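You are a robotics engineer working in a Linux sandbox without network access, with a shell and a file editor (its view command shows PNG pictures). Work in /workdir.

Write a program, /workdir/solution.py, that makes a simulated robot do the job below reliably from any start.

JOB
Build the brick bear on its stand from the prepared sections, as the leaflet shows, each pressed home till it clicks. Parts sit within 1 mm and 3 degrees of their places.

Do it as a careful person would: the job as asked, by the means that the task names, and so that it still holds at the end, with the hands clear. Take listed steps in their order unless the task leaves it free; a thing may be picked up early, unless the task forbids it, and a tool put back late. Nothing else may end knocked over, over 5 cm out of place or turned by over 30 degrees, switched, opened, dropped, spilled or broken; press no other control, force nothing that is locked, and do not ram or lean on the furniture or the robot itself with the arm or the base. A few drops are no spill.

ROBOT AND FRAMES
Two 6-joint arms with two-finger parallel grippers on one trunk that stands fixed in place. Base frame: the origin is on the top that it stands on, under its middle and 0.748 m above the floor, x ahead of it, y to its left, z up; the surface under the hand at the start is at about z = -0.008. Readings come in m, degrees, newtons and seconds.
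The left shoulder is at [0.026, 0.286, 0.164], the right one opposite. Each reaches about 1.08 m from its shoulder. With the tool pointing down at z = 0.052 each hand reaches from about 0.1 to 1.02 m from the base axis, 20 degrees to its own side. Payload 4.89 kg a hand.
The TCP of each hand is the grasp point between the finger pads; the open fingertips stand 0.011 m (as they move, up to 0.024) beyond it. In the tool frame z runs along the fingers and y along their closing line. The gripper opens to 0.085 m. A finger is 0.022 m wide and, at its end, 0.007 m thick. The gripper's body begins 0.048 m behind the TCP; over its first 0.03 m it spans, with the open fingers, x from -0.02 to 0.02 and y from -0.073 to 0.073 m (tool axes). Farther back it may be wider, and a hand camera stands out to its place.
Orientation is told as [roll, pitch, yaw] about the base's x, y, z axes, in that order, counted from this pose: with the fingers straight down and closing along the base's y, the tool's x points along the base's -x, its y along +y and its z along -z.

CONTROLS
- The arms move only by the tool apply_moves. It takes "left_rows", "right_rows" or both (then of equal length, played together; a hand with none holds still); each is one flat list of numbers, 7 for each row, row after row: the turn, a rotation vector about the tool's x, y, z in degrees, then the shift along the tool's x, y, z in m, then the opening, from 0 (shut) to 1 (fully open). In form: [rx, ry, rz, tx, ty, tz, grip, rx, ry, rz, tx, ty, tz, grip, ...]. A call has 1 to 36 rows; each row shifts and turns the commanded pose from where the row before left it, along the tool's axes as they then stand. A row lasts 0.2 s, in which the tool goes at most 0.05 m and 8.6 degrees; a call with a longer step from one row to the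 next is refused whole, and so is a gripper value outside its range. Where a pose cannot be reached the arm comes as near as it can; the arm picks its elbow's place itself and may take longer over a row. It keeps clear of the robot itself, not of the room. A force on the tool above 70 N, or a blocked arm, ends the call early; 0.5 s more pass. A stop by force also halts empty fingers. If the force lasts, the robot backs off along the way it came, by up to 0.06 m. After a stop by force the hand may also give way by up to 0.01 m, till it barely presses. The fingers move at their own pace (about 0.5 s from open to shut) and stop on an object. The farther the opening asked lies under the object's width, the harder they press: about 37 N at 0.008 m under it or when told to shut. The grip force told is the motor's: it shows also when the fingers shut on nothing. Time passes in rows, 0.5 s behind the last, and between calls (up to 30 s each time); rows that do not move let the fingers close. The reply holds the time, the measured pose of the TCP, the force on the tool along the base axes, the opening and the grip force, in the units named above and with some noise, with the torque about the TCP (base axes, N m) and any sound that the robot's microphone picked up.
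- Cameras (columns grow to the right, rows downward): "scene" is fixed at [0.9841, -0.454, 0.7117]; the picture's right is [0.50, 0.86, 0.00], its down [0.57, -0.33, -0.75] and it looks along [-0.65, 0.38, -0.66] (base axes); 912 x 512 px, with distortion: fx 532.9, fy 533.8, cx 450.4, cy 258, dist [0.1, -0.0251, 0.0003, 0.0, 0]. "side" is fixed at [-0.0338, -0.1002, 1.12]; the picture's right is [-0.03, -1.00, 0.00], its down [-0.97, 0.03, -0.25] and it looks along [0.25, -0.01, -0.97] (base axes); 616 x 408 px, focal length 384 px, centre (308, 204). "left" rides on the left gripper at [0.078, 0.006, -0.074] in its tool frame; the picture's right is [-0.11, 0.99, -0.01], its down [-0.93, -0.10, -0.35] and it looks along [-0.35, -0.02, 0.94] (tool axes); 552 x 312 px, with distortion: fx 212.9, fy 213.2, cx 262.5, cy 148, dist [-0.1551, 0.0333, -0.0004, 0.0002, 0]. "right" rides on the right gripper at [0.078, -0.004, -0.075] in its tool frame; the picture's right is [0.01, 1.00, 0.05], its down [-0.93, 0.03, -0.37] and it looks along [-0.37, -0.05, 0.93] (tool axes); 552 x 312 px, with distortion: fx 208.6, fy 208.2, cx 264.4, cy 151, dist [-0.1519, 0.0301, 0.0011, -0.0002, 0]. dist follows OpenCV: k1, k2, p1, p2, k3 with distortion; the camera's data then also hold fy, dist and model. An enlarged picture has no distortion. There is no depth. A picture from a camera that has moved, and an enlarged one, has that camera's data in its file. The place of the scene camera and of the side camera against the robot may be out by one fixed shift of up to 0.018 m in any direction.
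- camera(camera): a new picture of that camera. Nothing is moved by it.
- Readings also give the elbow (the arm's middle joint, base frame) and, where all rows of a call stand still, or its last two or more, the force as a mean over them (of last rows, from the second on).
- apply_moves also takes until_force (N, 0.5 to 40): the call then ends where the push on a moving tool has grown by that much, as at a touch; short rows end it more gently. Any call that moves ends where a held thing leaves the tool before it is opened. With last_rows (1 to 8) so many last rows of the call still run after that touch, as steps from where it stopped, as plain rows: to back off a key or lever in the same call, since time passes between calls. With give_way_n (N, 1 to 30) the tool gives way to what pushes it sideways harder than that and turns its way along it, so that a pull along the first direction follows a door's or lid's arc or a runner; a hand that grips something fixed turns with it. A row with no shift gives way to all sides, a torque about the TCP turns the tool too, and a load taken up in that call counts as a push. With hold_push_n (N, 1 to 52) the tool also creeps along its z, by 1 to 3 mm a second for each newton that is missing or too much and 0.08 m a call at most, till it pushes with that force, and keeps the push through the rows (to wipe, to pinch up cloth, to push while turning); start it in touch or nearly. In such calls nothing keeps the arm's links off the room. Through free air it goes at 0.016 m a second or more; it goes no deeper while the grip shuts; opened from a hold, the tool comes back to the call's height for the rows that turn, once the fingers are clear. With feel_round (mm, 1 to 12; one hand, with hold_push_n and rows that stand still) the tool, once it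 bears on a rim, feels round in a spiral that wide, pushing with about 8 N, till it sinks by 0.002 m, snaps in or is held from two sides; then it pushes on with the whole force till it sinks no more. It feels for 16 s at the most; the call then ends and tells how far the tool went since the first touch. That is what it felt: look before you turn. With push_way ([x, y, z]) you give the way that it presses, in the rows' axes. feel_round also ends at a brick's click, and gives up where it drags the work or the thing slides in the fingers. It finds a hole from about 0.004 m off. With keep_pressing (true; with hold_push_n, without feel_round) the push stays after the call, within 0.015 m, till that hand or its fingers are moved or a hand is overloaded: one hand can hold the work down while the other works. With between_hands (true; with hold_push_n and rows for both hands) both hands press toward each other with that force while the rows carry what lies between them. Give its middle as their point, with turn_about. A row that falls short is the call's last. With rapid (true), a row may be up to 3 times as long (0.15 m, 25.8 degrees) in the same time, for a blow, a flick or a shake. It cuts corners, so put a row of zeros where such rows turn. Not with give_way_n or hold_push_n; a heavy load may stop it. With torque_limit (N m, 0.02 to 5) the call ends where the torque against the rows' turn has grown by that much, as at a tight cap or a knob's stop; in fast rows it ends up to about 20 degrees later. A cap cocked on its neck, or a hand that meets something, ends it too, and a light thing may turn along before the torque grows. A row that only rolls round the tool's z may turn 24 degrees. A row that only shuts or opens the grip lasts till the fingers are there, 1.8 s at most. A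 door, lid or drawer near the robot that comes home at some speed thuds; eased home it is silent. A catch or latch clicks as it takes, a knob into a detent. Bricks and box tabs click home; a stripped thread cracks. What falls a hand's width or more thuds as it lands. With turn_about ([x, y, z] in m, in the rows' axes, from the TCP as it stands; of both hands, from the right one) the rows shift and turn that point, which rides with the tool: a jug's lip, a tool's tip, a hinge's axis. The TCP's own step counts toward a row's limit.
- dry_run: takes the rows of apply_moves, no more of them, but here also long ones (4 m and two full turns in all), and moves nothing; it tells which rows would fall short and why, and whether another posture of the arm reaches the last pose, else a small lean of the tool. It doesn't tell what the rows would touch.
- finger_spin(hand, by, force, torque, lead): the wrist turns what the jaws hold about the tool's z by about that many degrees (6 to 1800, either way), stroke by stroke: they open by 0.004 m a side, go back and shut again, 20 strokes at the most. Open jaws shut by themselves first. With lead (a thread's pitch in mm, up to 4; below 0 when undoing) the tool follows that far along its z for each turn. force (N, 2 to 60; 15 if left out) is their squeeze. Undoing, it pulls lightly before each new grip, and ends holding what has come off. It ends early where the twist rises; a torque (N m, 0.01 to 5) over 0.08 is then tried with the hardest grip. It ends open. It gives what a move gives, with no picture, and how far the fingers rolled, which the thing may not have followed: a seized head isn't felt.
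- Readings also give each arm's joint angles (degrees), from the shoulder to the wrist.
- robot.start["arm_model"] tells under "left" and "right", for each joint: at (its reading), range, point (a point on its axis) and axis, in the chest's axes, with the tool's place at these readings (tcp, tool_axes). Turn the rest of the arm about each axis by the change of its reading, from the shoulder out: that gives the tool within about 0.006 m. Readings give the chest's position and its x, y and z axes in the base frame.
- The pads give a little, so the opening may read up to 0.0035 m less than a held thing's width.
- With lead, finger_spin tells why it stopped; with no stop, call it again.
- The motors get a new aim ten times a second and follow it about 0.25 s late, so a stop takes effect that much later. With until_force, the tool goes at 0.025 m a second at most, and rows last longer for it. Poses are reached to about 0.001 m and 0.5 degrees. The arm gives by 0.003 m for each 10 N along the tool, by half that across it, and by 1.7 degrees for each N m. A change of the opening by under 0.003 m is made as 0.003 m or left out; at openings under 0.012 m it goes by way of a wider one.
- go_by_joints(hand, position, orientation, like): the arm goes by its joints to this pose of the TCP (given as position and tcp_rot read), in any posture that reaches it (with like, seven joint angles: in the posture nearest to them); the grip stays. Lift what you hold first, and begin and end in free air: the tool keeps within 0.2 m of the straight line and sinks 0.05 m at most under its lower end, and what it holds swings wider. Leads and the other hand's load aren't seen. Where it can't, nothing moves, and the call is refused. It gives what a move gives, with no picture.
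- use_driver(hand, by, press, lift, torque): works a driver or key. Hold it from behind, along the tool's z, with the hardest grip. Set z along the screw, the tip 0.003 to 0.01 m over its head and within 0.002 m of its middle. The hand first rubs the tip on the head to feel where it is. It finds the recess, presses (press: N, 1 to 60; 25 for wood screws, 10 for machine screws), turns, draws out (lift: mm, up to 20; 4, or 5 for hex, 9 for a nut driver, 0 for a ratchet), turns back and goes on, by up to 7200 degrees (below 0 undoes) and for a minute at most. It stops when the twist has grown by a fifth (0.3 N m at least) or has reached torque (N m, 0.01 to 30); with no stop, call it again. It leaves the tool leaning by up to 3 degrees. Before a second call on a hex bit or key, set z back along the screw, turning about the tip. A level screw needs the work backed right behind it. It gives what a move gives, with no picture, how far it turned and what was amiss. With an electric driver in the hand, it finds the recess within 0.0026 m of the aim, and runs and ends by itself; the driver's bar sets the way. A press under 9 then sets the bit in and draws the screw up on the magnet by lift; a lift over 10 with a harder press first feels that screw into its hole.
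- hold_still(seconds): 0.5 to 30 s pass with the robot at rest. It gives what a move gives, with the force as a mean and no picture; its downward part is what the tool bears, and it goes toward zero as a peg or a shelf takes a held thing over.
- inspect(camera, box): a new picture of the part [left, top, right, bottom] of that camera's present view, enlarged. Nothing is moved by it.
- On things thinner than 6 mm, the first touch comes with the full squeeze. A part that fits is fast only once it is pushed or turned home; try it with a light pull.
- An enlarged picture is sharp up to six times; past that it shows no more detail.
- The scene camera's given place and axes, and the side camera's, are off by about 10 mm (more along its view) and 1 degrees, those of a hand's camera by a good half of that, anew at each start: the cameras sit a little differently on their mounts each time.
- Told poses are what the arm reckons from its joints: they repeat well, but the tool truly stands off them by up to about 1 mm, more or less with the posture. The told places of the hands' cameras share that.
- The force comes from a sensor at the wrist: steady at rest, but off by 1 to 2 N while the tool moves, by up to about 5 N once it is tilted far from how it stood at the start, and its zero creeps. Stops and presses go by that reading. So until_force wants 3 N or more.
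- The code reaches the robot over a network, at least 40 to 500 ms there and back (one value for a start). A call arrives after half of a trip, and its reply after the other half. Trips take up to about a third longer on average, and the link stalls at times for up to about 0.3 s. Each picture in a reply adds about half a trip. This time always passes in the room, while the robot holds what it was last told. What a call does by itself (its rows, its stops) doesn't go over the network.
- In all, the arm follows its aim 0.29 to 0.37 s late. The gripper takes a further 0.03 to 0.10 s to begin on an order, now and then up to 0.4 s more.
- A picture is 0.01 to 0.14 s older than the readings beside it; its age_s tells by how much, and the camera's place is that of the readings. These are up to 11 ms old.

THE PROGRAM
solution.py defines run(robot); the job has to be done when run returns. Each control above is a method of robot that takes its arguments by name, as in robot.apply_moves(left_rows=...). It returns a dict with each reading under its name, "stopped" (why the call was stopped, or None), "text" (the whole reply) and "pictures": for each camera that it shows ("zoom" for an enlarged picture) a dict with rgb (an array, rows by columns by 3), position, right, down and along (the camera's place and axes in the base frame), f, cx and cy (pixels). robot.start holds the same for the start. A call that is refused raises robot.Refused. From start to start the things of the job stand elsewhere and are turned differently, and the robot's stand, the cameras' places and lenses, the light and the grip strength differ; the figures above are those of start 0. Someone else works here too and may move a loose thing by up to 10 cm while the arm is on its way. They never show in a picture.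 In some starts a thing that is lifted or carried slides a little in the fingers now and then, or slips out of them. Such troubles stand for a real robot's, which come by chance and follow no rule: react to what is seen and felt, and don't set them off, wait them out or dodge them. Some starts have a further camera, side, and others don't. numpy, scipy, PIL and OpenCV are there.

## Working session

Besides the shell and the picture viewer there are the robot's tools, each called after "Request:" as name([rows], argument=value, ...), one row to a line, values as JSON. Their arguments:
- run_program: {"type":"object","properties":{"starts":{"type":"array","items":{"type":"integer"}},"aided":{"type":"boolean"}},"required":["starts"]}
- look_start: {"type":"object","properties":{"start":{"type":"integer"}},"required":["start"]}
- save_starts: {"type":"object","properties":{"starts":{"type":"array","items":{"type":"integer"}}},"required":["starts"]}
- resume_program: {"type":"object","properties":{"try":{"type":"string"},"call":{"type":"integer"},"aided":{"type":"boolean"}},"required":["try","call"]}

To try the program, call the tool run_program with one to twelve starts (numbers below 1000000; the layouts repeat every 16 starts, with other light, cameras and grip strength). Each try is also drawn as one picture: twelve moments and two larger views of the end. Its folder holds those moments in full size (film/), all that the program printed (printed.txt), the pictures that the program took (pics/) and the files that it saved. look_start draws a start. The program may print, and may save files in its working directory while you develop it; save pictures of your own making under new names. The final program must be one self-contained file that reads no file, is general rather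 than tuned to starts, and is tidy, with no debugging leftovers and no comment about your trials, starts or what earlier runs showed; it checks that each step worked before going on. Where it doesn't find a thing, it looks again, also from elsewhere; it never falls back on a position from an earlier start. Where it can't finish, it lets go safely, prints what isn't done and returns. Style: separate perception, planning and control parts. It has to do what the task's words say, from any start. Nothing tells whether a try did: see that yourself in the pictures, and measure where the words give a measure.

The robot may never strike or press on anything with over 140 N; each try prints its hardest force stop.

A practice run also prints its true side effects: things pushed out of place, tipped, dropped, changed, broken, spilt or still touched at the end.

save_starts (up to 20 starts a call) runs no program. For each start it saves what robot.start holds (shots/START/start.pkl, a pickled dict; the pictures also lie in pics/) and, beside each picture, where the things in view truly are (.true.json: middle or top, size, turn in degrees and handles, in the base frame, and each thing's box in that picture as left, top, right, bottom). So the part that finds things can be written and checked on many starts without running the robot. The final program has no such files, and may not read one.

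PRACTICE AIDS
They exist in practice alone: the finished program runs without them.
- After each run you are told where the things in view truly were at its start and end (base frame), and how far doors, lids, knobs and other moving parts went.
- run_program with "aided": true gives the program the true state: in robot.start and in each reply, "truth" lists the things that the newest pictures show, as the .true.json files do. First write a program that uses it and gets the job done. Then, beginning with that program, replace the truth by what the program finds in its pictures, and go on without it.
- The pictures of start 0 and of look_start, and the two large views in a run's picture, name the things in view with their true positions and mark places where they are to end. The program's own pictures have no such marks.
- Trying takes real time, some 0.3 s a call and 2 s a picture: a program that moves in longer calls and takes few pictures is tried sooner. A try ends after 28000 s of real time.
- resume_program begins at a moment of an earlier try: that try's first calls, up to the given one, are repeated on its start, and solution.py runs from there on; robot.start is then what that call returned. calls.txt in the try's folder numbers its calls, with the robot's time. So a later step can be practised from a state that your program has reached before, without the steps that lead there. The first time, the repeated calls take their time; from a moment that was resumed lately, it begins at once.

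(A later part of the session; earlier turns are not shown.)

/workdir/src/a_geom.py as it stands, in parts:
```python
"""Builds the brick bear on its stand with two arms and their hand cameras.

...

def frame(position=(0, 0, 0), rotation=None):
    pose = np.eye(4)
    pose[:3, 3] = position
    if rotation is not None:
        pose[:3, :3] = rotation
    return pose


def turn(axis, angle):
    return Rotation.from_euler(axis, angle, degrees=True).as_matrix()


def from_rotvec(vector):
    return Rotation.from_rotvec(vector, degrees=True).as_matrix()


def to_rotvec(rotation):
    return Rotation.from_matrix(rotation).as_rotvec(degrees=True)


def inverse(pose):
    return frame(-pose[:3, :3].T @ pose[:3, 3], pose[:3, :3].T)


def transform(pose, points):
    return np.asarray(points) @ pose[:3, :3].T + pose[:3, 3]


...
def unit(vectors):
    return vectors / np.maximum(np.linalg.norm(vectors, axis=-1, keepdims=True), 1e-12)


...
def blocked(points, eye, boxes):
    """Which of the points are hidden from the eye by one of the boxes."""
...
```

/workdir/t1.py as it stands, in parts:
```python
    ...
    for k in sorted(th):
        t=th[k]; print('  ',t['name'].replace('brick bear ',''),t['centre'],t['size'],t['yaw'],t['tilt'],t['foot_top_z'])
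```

View /workdir/pics/p1.png

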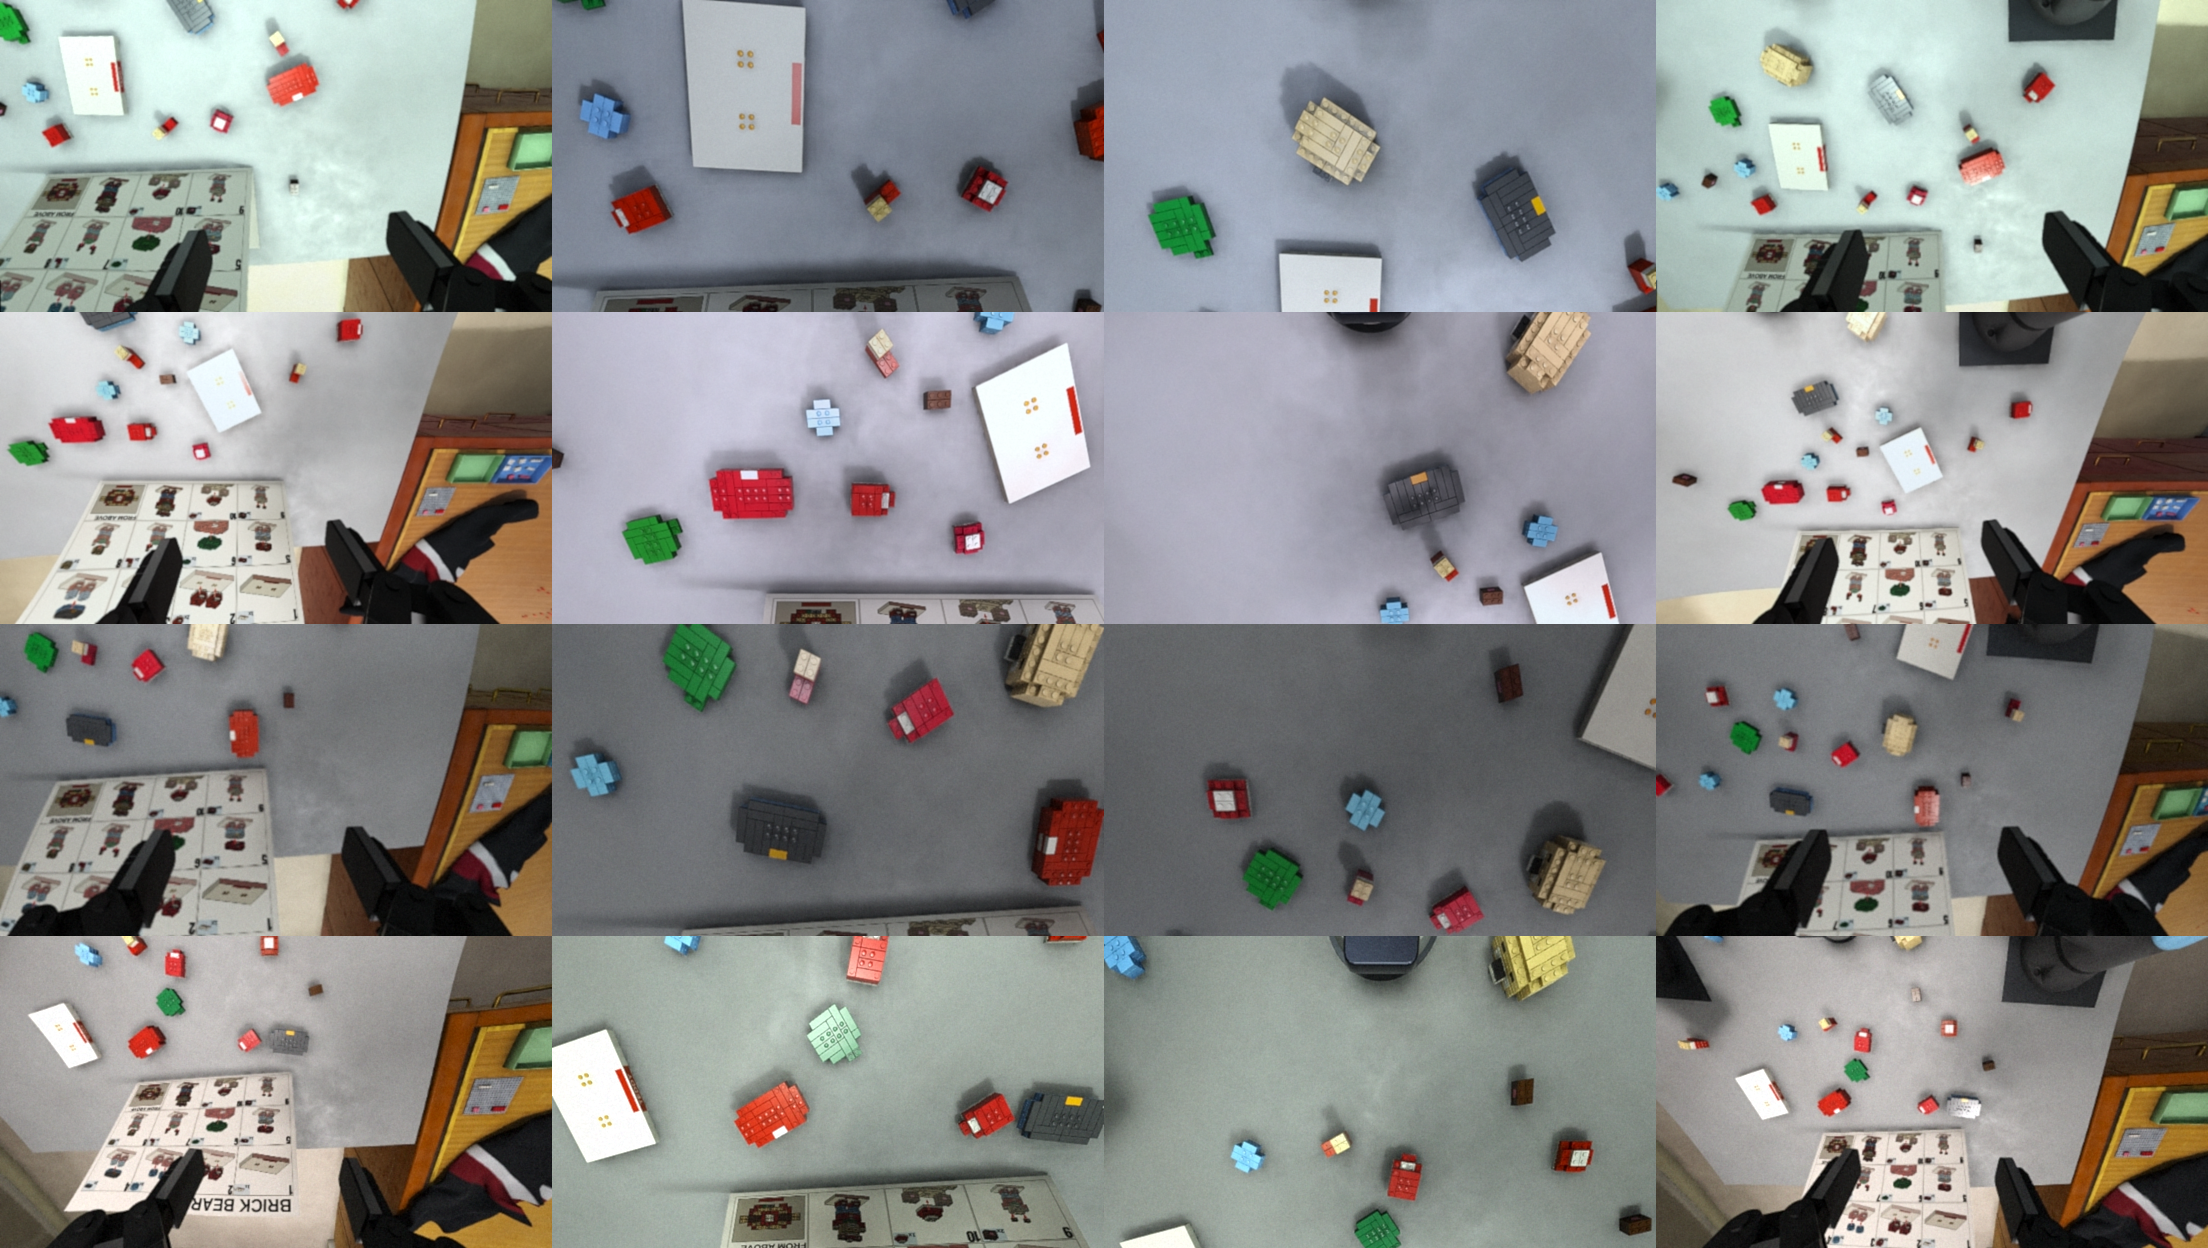

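View /workdir/pics/p2.png

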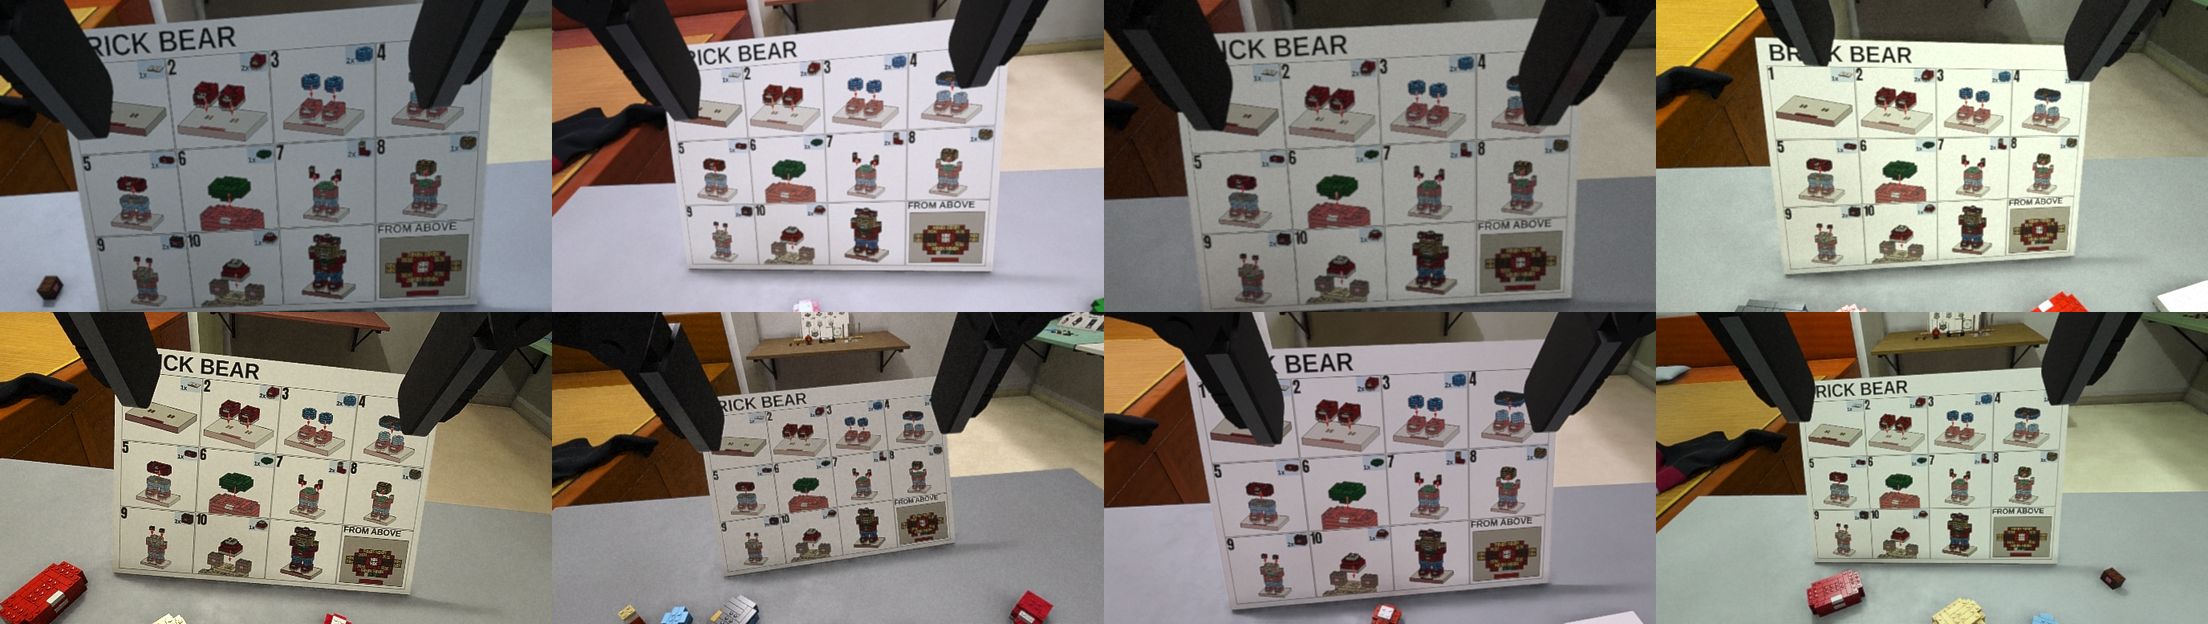

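```bash
cd /workdir; cat > src/c_fit.py <<'E'

# ======================================================================================
# Perception: pictures, and the fit of a shape's edges to them
# ======================================================================================

def told_pose(picture):
    axes = np.array([picture["right"], picture["down"], picture["along"]]).T
    return frame(picture["position"], Rotation.from_matrix(axes).as_matrix())


class Lens:
    """Maps points in a camera's axes to pixels and back."""

    def __init__(self, picture):
        self.focal = np.array([picture["f"], picture.get("fy", picture["f"])])
        self.centre = np.array([picture["cx"], picture["cy"]]) - 0.5
        self.k1, self.k2 = picture.get("dist", (0, 0))[:2]
        self.size = np.array(picture["rgb"].shape[1::-1])

    def project(self, points):
        flat = points[..., :2] / np.maximum(points[..., 2:], 1e-3)
        r2 = np.minimum((flat ** 2).sum(axis=-1, keepdims=True), 4.0)
        return self.centre + self.focal * flat * (1 + self.k1 * r2 + self.k2 * r2 ** 2)

    def rays(self, pixels):
        flat = bent = (np.asarray(pixels, float) - self.centre) / self.focal
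        for _ in range(12 if self.k1 else 0):
            r2 = np.minimum((flat ** 2).sum(axis=-1, keepdims=True), 4.0)
            flat = bent / (1 + self.k1 * r2 + self.k2 * r2 ** 2)
        return np.concatenate([flat, np.ones_like(flat[..., :1])], axis=-1)

    def shows(self, pixels, margin=0.0):
        return ((pixels > margin) & (pixels < self.size - 1 - margin)).all(axis=-1)


class Mount:
    """How a camera truly sits against the place that is told for it."""

    def __init__(self):
        self.error = np.eye(4)


class View:
    """A picture with its camera, and the solids (boxes, pose) that are known to stand in its way."""

    def __init__(self, picture, mount, screens=()):
        self.lens, self.told, self.mount = Lens(picture), told_pose(picture), mount
        self.screens = list(screens)
        self.rgb = np.asarray(picture["rgb"], np.float32) / 255
        red, green, blue = np.moveaxis(self.rgb ** 0.8, -1, 0)
        chroma = cv2.GaussianBlur(np.dstack([red - green, (red + green) / 2 - blue]), (0, 0), 0.8)
        self.contrast = np.dstack([cv2.GaussianBlur((red + green + blue) / 3, (0, 0), 0.7), 1.3 * chroma])

    @property
    def pose(self):
        return self.told @ self.mount.error

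    def project(self, points):
        return self.lens.project(transform(inverse(self.pose), points))

    def onto_level(self, pixels, height):
        rays = self.lens.rays(pixels) @ self.pose[:3, :3].T
        return self.pose[:3, 3] + rays * (height - self.pose[2, 3]) / np.minimum(rays[..., 2:], -1e-3)

    def hides(self, points, others=()):
        hidden = np.zeros(len(points), bool)
        for boxes, pose in [*self.screens, *others]:
            local = inverse(pose)
            hidden |= blocked(transform(local, points), transform(local, self.pose[:3, 3]), boxes)
        return hidden


def sample(image, pixels):
    grid = pixels.reshape(len(pixels), -1, 2).astype(np.float32)
    values = cv2.remap(image, grid, None, cv2.INTER_LINEAR, borderMode=cv2.BORDER_REPLICATE)
    return values.reshape(pixels.shape[:-1] + image.shape[2:])


class Body:
    """Shapes that move as one, with a guess of their pose and how far off that may be.

    The spread holds three lengths and three angles, along and about the given axes.
    """

    def __init__(self, members, pose, spread, views, axes=np.eye(3), pivot=None):
        self.members = [(members, np.eye(4))] if isinstance(members, Shape) else members
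        self.guess, self.pose, self.views, self.axes = pose, pose, views, axes
        self.spread = np.concatenate([spread[:3], np.radians(spread[3:])])
        self.pivot = np.zeros(3) if pivot is None else pivot
        self.support, self.count = 0.0, 0

    def visible_edges(self, view):
        """Points on the edges that the view shows, with their directions, in the body's axes."""
        solids = [(shape.boxes, self.pose @ place) for shape, place in self.members]
        points, tangents = [], []
        for shape, place in self.members:
            sight = unit(transform(inverse(self.pose @ place), view.pose[:3, 3]) - shape.points)
            facing = np.einsum("nsk,nk->ns", shape.sides, sight)
            nearer, farther = facing.max(axis=1), facing.min(axis=1)
            keep = (farther > 0.08) | (shape.convex & (nearer > 0.04) & (farther < 0))
            keep[keep] = ~view.hides(transform(self.pose @ place, shape.probes[keep]), solids)
            points.append(transform(place, shape.points[keep]))
            tangents.append(shape.tangents[keep] @ place[:3, :3].T)
        return np.vstack(points), np.vstack(tangents)

    def drift(self):
        shift = transform(self.pose, self.pivot) - transform(self.guess, self.pivot)
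        spin = np.radians(to_rotvec(self.pose[:3, :3] @ self.guess[:3, :3].T))
        return np.concatenate([shift @ self.axes, spin @ self.axes])

    def nudge(self, change):
        pivot = transform(self.pose, self.pivot)
        spin = from_rotvec(np.degrees(self.axes @ change[3:]))
        self.pose = frame(pivot + self.axes @ change[:3], spin) @ frame(-pivot) @ self.pose


class EdgeMatches:
    """Where a picture has its strongest step within reach of each of a body's edge points."""

    def __init__(self, body, view, edges, reach):
        self.body, self.view = body, view
        points, tangents = edges
        to_camera = inverse(view.pose) @ body.pose
        pixels = view.lens.project(transform(to_camera, points))
        along = view.lens.project(transform(to_camera, points + MM * tangents)) - pixels
        self.scale = view.lens.focal[0] / max(transform(to_camera, body.pivot)[2], 0.05)
        self.reach = max(reach * self.scale, 2.0)
        keep = view.lens.shows(pixels, 3.0) & (np.linalg.norm(along, axis=1) > 0.25 * MM * self.scale)
        self.points, pixels, along = points[keep], pixels[keep], along[keep]
        self.normals = unit(along) @ np.array([[0, 1], [-1, 0]])
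        self.found, self.weights = pixels, np.zeros(len(pixels))
        if len(pixels):
            self._search(pixels, along)

    def _search(self, pixels, along):
        pace = max(self.reach / 16, 0.5)
        count, half = int(self.reach / pace) + 1, 2
        offsets = pace * np.arange(-count - half, count + half + 1)
        spots = (pixels[:, None, None] + offsets[:, None, None] * self.normals[:, None, None]
                 + np.linspace(-1, 1, 7)[:, None] * along[:, None, None])
        profile = sample(self.view.contrast, spots).mean(axis=2)
        rise = profile[:, 4:] + profile[:, 3:-1] - profile[:, 1:-3] - profile[:, :-4]
        strength, offsets = np.linalg.norm(rise, axis=2) / 2, offsets[half + 1:-half - 1]
        before, middle, after = strength[:, :-2], strength[:, 1:-1], strength[:, 2:]
        peaks = middle * ((middle >= before) & (middle > after))
        best = np.arange(len(pixels)), np.argmax(peaks * np.exp(-0.8 * (offsets / self.reach) ** 2), axis=1)
        bend = np.minimum(before[best] + after[best] - 2 * middle[best], -1e-6)
        between = np.clip((before[best] - after[best]) / (2 * bend), -0.5, 0.5)
        self.found = pixels + (offsets[best[1]] + pace * between)[:, None] * self.normals
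        self.weights = peaks[best] ** 2 / (peaks[best] ** 2 + 0.025 ** 2)

    def misses(self):
        pixels = self.view.project(transform(self.body.pose, self.points))
        return ((self.found - pixels) * self.normals).sum(axis=1)

    def equations(self, tightness):
        """Weighted rows that tie the misses to a change of the body's pose and of the camera's mount."""
        body, camera = self.body, self.view.pose
        world = transform(body.pose, self.points)
        seen = transform(inverse(camera), world)
        pull = self.normals * self.view.lens.focal / seen[:, 2:]
        pull = np.column_stack([pull, -(pull * seen[:, :2]).sum(axis=1) / seen[:, 2]])
        push = pull @ camera[:3, :3].T
        lever = np.cross(world - transform(body.pose, body.pivot), push)
        misses = self.misses()
        limit = max(tightness * self.reach, 0.6)
        weights = np.sqrt(self.weights) / (1 + (misses / limit) ** 2) / max(0.5 * MM * self.scale, 1.0)
        return (np.hstack([push @ body.axes, lever @ body.axes]) * weights[:, None],
                -np.hstack([pull, np.cross(seen, pull)]) * weights[:, None], misses * weights)

    def agreement(self):
        return self.weights * np.exp(-(self.misses() / max(0.35 * MM * self.scale, 0.9)) ** 2)


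def solve_step(bodies, matches, mount, tightness):
    size = 6 * len(bodies) + 6
    spread = np.concatenate([body.spread for body in bodies] + [[8 * MM] * 3, np.radians([1.0] * 3)])
    error = mount.error if mount else np.eye(4)
    drift = np.concatenate([body.drift() for body in bodies] + [error[:3, 3], np.radians(to_rotvec(error[:3, :3]))])
    normal, right = np.diag(spread ** -2), -drift / spread ** 2
    for match in matches:
        of_body, of_mount, misses = match.equations(tightness)
        rows, at = np.zeros((len(misses), size)), 6 * bodies.index(match.body)
        rows[:, at:at + 6] = of_body
        rows[:, -6:] = of_mount * (match.view.mount is mount)
        normal += rows.T @ rows
        right += rows.T @ misses
    change = np.linalg.solve(normal, right).reshape(-1, 6)
    for body, own in zip(bodies, change):
        body.nudge(own)
    if mount:
        mount.error = error @ frame(change[-1, :3], from_rotvec(np.degrees(change[-1, 3:])))


def fit_edges(bodies, reach, mount=None):
    """Moves the bodies, and the mount if one is given, until their edges lie on those of their views."""
    reaches = [reach, reach]
    while reaches[-1] > 0.5 * MM:
        reaches.append(max(0.6 * reaches[-1], 0.5 * MM))
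    pairs = [(body, view) for body in bodies for view in body.views]
    for stage, reach in enumerate(reaches + reaches[-1:]):
        if stage in (0, 2):
            edges = [body.visible_edges(view) for body, view in pairs]
        matches = [EdgeMatches(body, view, seen, reach) for (body, view), seen in zip(pairs, edges)]
        for tightness in (1.0, 0.6, 0.4):
            solve_step(bodies, matches, mount, tightness)
    for body in bodies:
        agreement = np.concatenate([match.agreement() for match in matches if match.body is body])
        body.count, body.support = len(agreement), agreement.sum() / max(len(agreement), 20)
    return bodies[0]

E
cat > dev/lib.py <<'E'
import glob,pickle,sys,time,os
import numpy as np
from PIL import Image
np.set_printoptions(precision=2,suppress=True,linewidth=200)
for _f in sorted(glob.glob('/workdir/src/*.py')):
    exec(compile(open(_f).read(),_f,'exec'),globals())
BY={s.name:s for s in SHAPES}
def tshape(t):
    n=t['name'].replace('brick bear ','').replace('weighted ',''); return BY.get(n)
def tpose(t,flip=0):
    s=tshape(t); R=turn('z',t['yaw']+flip); p=np.array(t['centre'])-R@s.middle; p[2]=t['foot_top_z'][0]
    return frame(p,R)
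def tposes(TT):
    out=[];na=0
    for t in TT:
        s=tshape(t)
        if s is None: continue
        out.append((s,tpose(t,180 if (s is ARM and na==0) else 0),t)); na+=s is ARM
    return out
def overlay(view,bodies,k=1):
    im=cv2.resize((view.rgb*255).astype(np.uint8),None,fx=k,fy=k,interpolation=cv2.INTER_CUBIC)
    for b in bodies:
        m=EdgeMatches(b,view,b.visible_edges(view),0.5*MM); a=m.agreement()
        for p,w in zip(view.project(transform(b.pose,m.points)),a):
            q=((p+.5)*k-.5)*16
            cv2.circle(im,(int(q[0]),int(q[1])),18,(0,255,255) if w>.35 else (255,0,255),-1,cv2.LINE_AA,4)
    return im
def sheet(ims,cols,out):
    h=max(i.shape[0] for i in ims);w=max(i.shape[1] for i in ims)
    M=np.zeros((h*((len(ims)+cols-1)//cols),w*cols,3),np.uint8)
    for i,im in enumerate(ims): M[(i//cols)*h:(i//cols)*h+im.shape[0],(i%cols)*w:(i%cols)*w+im.shape[1]]=im
    Image.fromarray(M).save(out)
def pv(T): return np.concatenate([T[:3,3]*1000,to_rotvec(T[:3,:3])])
E
cat > dev/t_fit.py <<'E'
from lib import *
ims={}
for f in sorted(glob.glob('runs/00[67]*/data.pkl')):
    d=pickle.load(open(f,'rb'))
    for h in ('left','right'):
        mt=Mount(); bodies=[]
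        for s,T,t in tposes(d['truth']):
            vs=[View(p,mt) for p in d['pics'] if p['hand']==h and isinstance(p['tag'],tuple) and p['tag'][1]['centre']==t['centre']]
            if vs: bodies.append(Body(s,T,[2*MM,2*MM,.3*MM,.1,.1,2],vs))
        if not bodies: continue
        t0=time.time()
        fit_edges(bodies,12*MM,mt);fit_edges(bodies,5*MM,mt)
        print(f,h,pv(mt.error),round(time.time()-t0,1))
        for b in bodies:
            s=b.members[0][0]
            sv=[fit_edges([Body(s,b.pose,[5*MM,5*MM,5*MM,.01,.01,2],[v])],1*MM) for v in b.views]
            D=np.array([x.drift()*[1e3,1e3,1e3,57,57,57] for x in sv])
            print('   ',s.name,(b.drift()*[1e3,1e3,1e3,57,57,57])[[0,1,2,5]],round(b.support,2),'single z',D[:,2],'xy',np.hypot(D[:,0],D[:,1]).max().round(2),'yaw',np.abs(D[:,5]).max().round(2))
            ims[s.name]=[overlay(v,[b])[::-1,::-1][:,76:476] for v in b.views[1:3]]
sheet(sum(ims.values(),[]),5,'pics/p1.png')
E
python3 dev/t_fit.py
```

```text
runs/006_start1/data.pkl right [-2.65 -1.9   8.7   0.31  0.03 -0.27] 0.2
    stand [ 0.07  0.28  0.03 -0.32] 0.63 single z [-0.06 -0.1   0.27  0.48  0.29] xy 0.74 yaw 0.07
runs/006_start10/data.pkl left [-4.57 -4.83 -2.04  0.02  0.29 -0.45] 0.2
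    arm [ 0.31  0.31 -0.04  0.04] 0.73 single z [-0.46 -0.55 -0.41 -0.29 -0.62] xy 0.46 yaw 0.14
    ear [0.29 0.36 0.05 0.38] 0.77 single z [-0.45 -0.63 -0.57 -0.52 -1.37] xy 0.83 yaw 0.14
runs/006_start10/data.pkl right [ 0.24 -1.46 -6.03  0.46  0.13 -0.24] 0.1
    leg [-0.73 -0.57 -0.01  0.2 ] 0.76 single z [ 0.01 -0.68 -0.26  0.03 -0.39] xy 0.55 yaw 0.21
runs/006_start11/data.pkl left [ 2.61  8.79 -8.03  0.24  0.11  0.3 ] 0.2
    boot [ 0.43  0.13 -0.02  0.22] 0.67 single z [0.29 0.28 0.35 0.14 0.89] xy 1.0 yaw 0.09
runs/006_start11/data.pkl right [ 2.62  1.2  -3.74  0.15  0.72  0.69] 0.3
    scarf [-0.1   0.85  0.01  0.53] 0.8 single z [-0.38 -0.22 -0.01 -0.01 -0.3 ] xy 0.28 yaw 0.12
    arm [-0.28  1.22 -0.02  0.16] 0.35 single z [-0.8  -0.35  0.58  0.07  0.44] xy 0.74 yaw 0.37
runs/006_start13/data.pkl left [-0.04 -0.92 -3.35  0.43  0.51  0.13] 0.3
    boot [-0.09  0.85  0.07 -0.3 ] 0.69 single z [-0.41 -0.5  -0.17 -0.08 -0.12] xy 0.49 yaw 0.1
    scarf [-0.61  1.5  -0.07  0.15] 0.76 single z [-0.29 -0.34  0.02  0.03 -0.  ] xy 0.61 yaw 0.11
runs/006_start15/data.pkl left [-3.87  0.27  1.22  0.04 -0.27  0.13] 0.2
    leg [-0.59 -0.36  0.07  0.35] 0.81 single z [ 0.51  0.03 -0.01  0.05  0.51] xy 0.39 yaw 0.16
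    leg [-0.75 -0.75 -0.08 -0.2 ] 0.86 single z [ 0.45  0.52 -0.1  -0.06  0.1 ] xy 0.27 yaw 0.11
runs/006_start15/data.pkl right [-3.64 -4.26  7.8   0.52 -0.5  -0.3 ] 0.2
    boot [-0.5   0.04  0.01  0.09] 0.76 single z [-0.64 -0.57 -0.55 -0.19  0.04] xy 0.83 yaw 0.17
runs/006_start2/data.pkl left [ 3.18  2.77 -0.52  0.22  0.2   0.71] 0.4
    stand [ 0.36 -0.36 -0.05  0.04] 0.64 single z [-1.23 -0.06 -0.39  0.21  0.03] xy 1.91 yaw 0.09
    arm [-0.61 -0.37  0.05  0.22] 0.4 single z [ 0.09 -0.26 -1.06 -0.66 -0.55] xy 0.98 yaw 1.31
runs/006_start2/data.pkl right [0.91 2.6  2.24 0.16 0.28 0.29] 0.1
    ear [ 0.08 -0.28  0.    0.48] 0.79 single z [-0.27 -0.37 -0.36  0.05 -3.63] xy 0.32 yaw 0.17
runs/006_start4/data.pkl left [  6.97  -0.69 -12.53  -0.02  -0.29  -0.04] 0.3
    chest piece [-0.35 -0.03 -0.11 -0.15] 0.8 single z [-0.22 -0.18 -0.17 -0.28  0.08] xy 0.25 yaw 0.04
    arm [-0.48  0.16  0.1  -0.13] 0.33 single z [ 0.76  0.83  1.26  0.13 -0.04] xy 0.99 yaw 0.3
runs/006_start4/data.pkl right [ 1.22 -5.47  7.34  0.01  0.42 -0.03] 0.2
    hip piece [-0.63 -0.06  0.01  0.01] 0.7 single z [ 0.    0.02 -0.09  0.26 -0.18] xy 0.26 yaw 0.15
runs/006_start7/data.pkl left [-3.12 -6.12  5.91 -0.06  0.18  0.01] 0.2
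    stand [-0.17  0.18  0.02 -0.29] 0.67 single z [ 0.16  0.24 -0.08 -0.37  0.22] xy 0.32 yaw 0.13
runs/006_start7/data.pkl right [-3.02  0.5  -3.4   0.19 -0.18 -0.1 ] 0.1
    scarf [-0.44 -0.44 -0.01  0.52] 0.75 single z [ 0.22 -0.16 -0.41 -0.11 -0.16] xy 0.32 yaw 0.09
runs/007_start7/data.pkl left [-3.54 -5.88  5.65  0.04  0.28 -0.09] 0.4
    head [-0.01  0.01  0.12 -0.16] 0.72 single z [-0.16 -0.04  0.01 -0.13  0.06] xy 0.15 yaw 0.06
    hat [-0.25 -0.48 -0.12  0.51] 0.62 single z [-0.39 -0.02 -0.23 -0.46  0.52] xy 0.81 yaw 0.34
```

View /workdir/pics/p1.png

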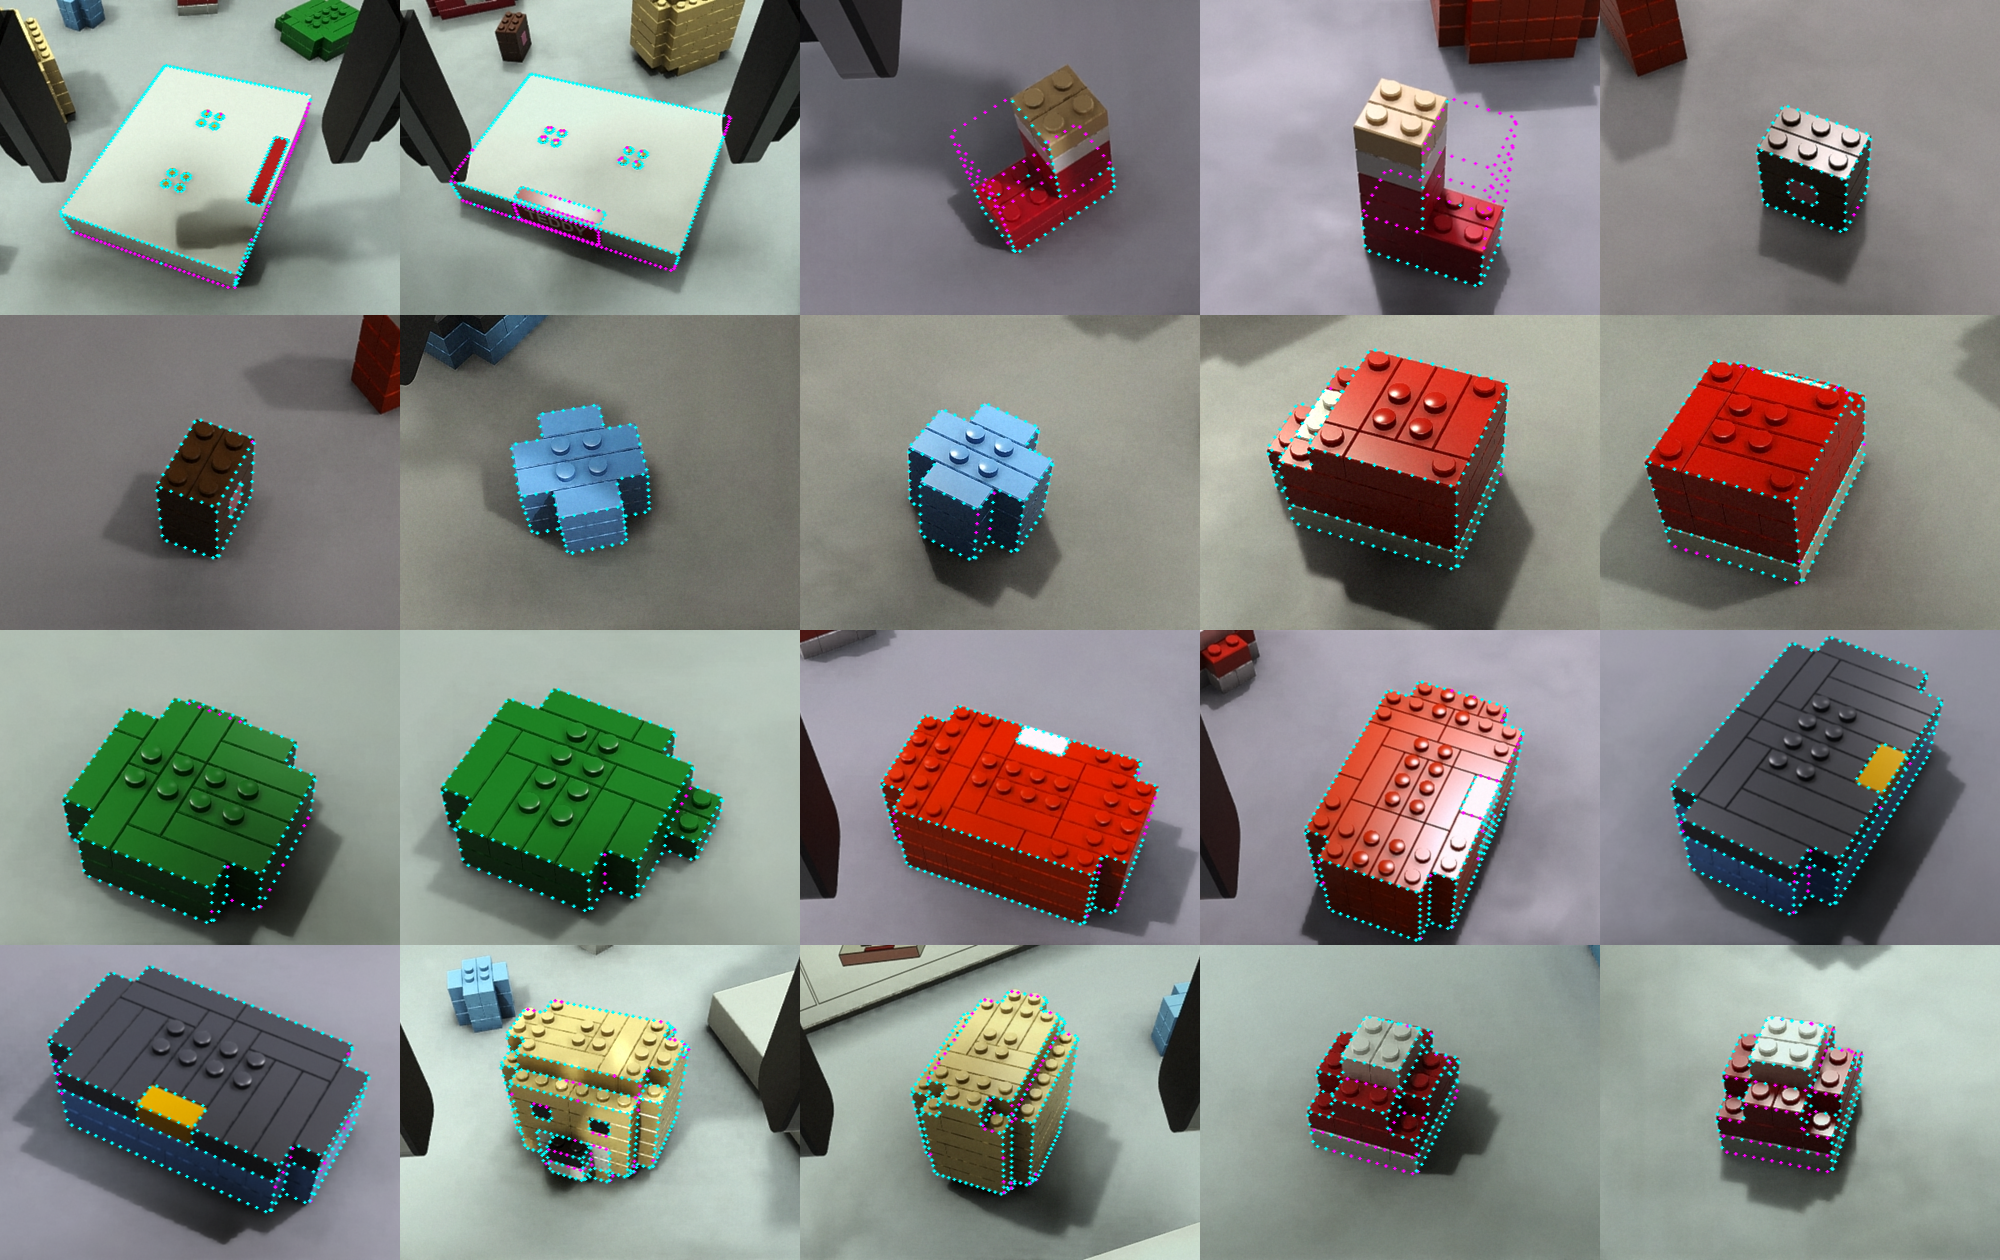

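```bash
cd /workdir; cat > dev/t_fit2.py <<'E'
from lib import *
ims=[]
for f,h,nm,idx in (('runs/006_start1/data.pkl','right','stand',(0,3)),('runs/007_start7/data.pkl','left','head',(0,1))):
    d=pickle.load(open(f,'rb'))
    mt=Mount(); bodies=[]
    for s,T,t in tposes(d['truth']):
        vs=[View(p,mt) for p in d['pics'] if p['hand']==h and isinstance(p['tag'],tuple) and p['tag'][1]['centre']==t['centre']]
        if vs and s.name==nm: bodies.append(Body(s,T,[2*MM,2*MM,.3*MM,.1,.1,2],vs))
    fit_edges(bodies,12*MM,mt);b=fit_edges(bodies,5*MM,mt)
    for i in idx: ims.append(overlay(b.views[i],[b],3)[::-1,::-1][(300 if nm=='stand' else 200):,(250 if nm=='stand' else 400):][:600,:900])
sheet(ims,2,'pics/p1.png')
E
python3 dev/t_fit2.py
```

```text
(no output)
```

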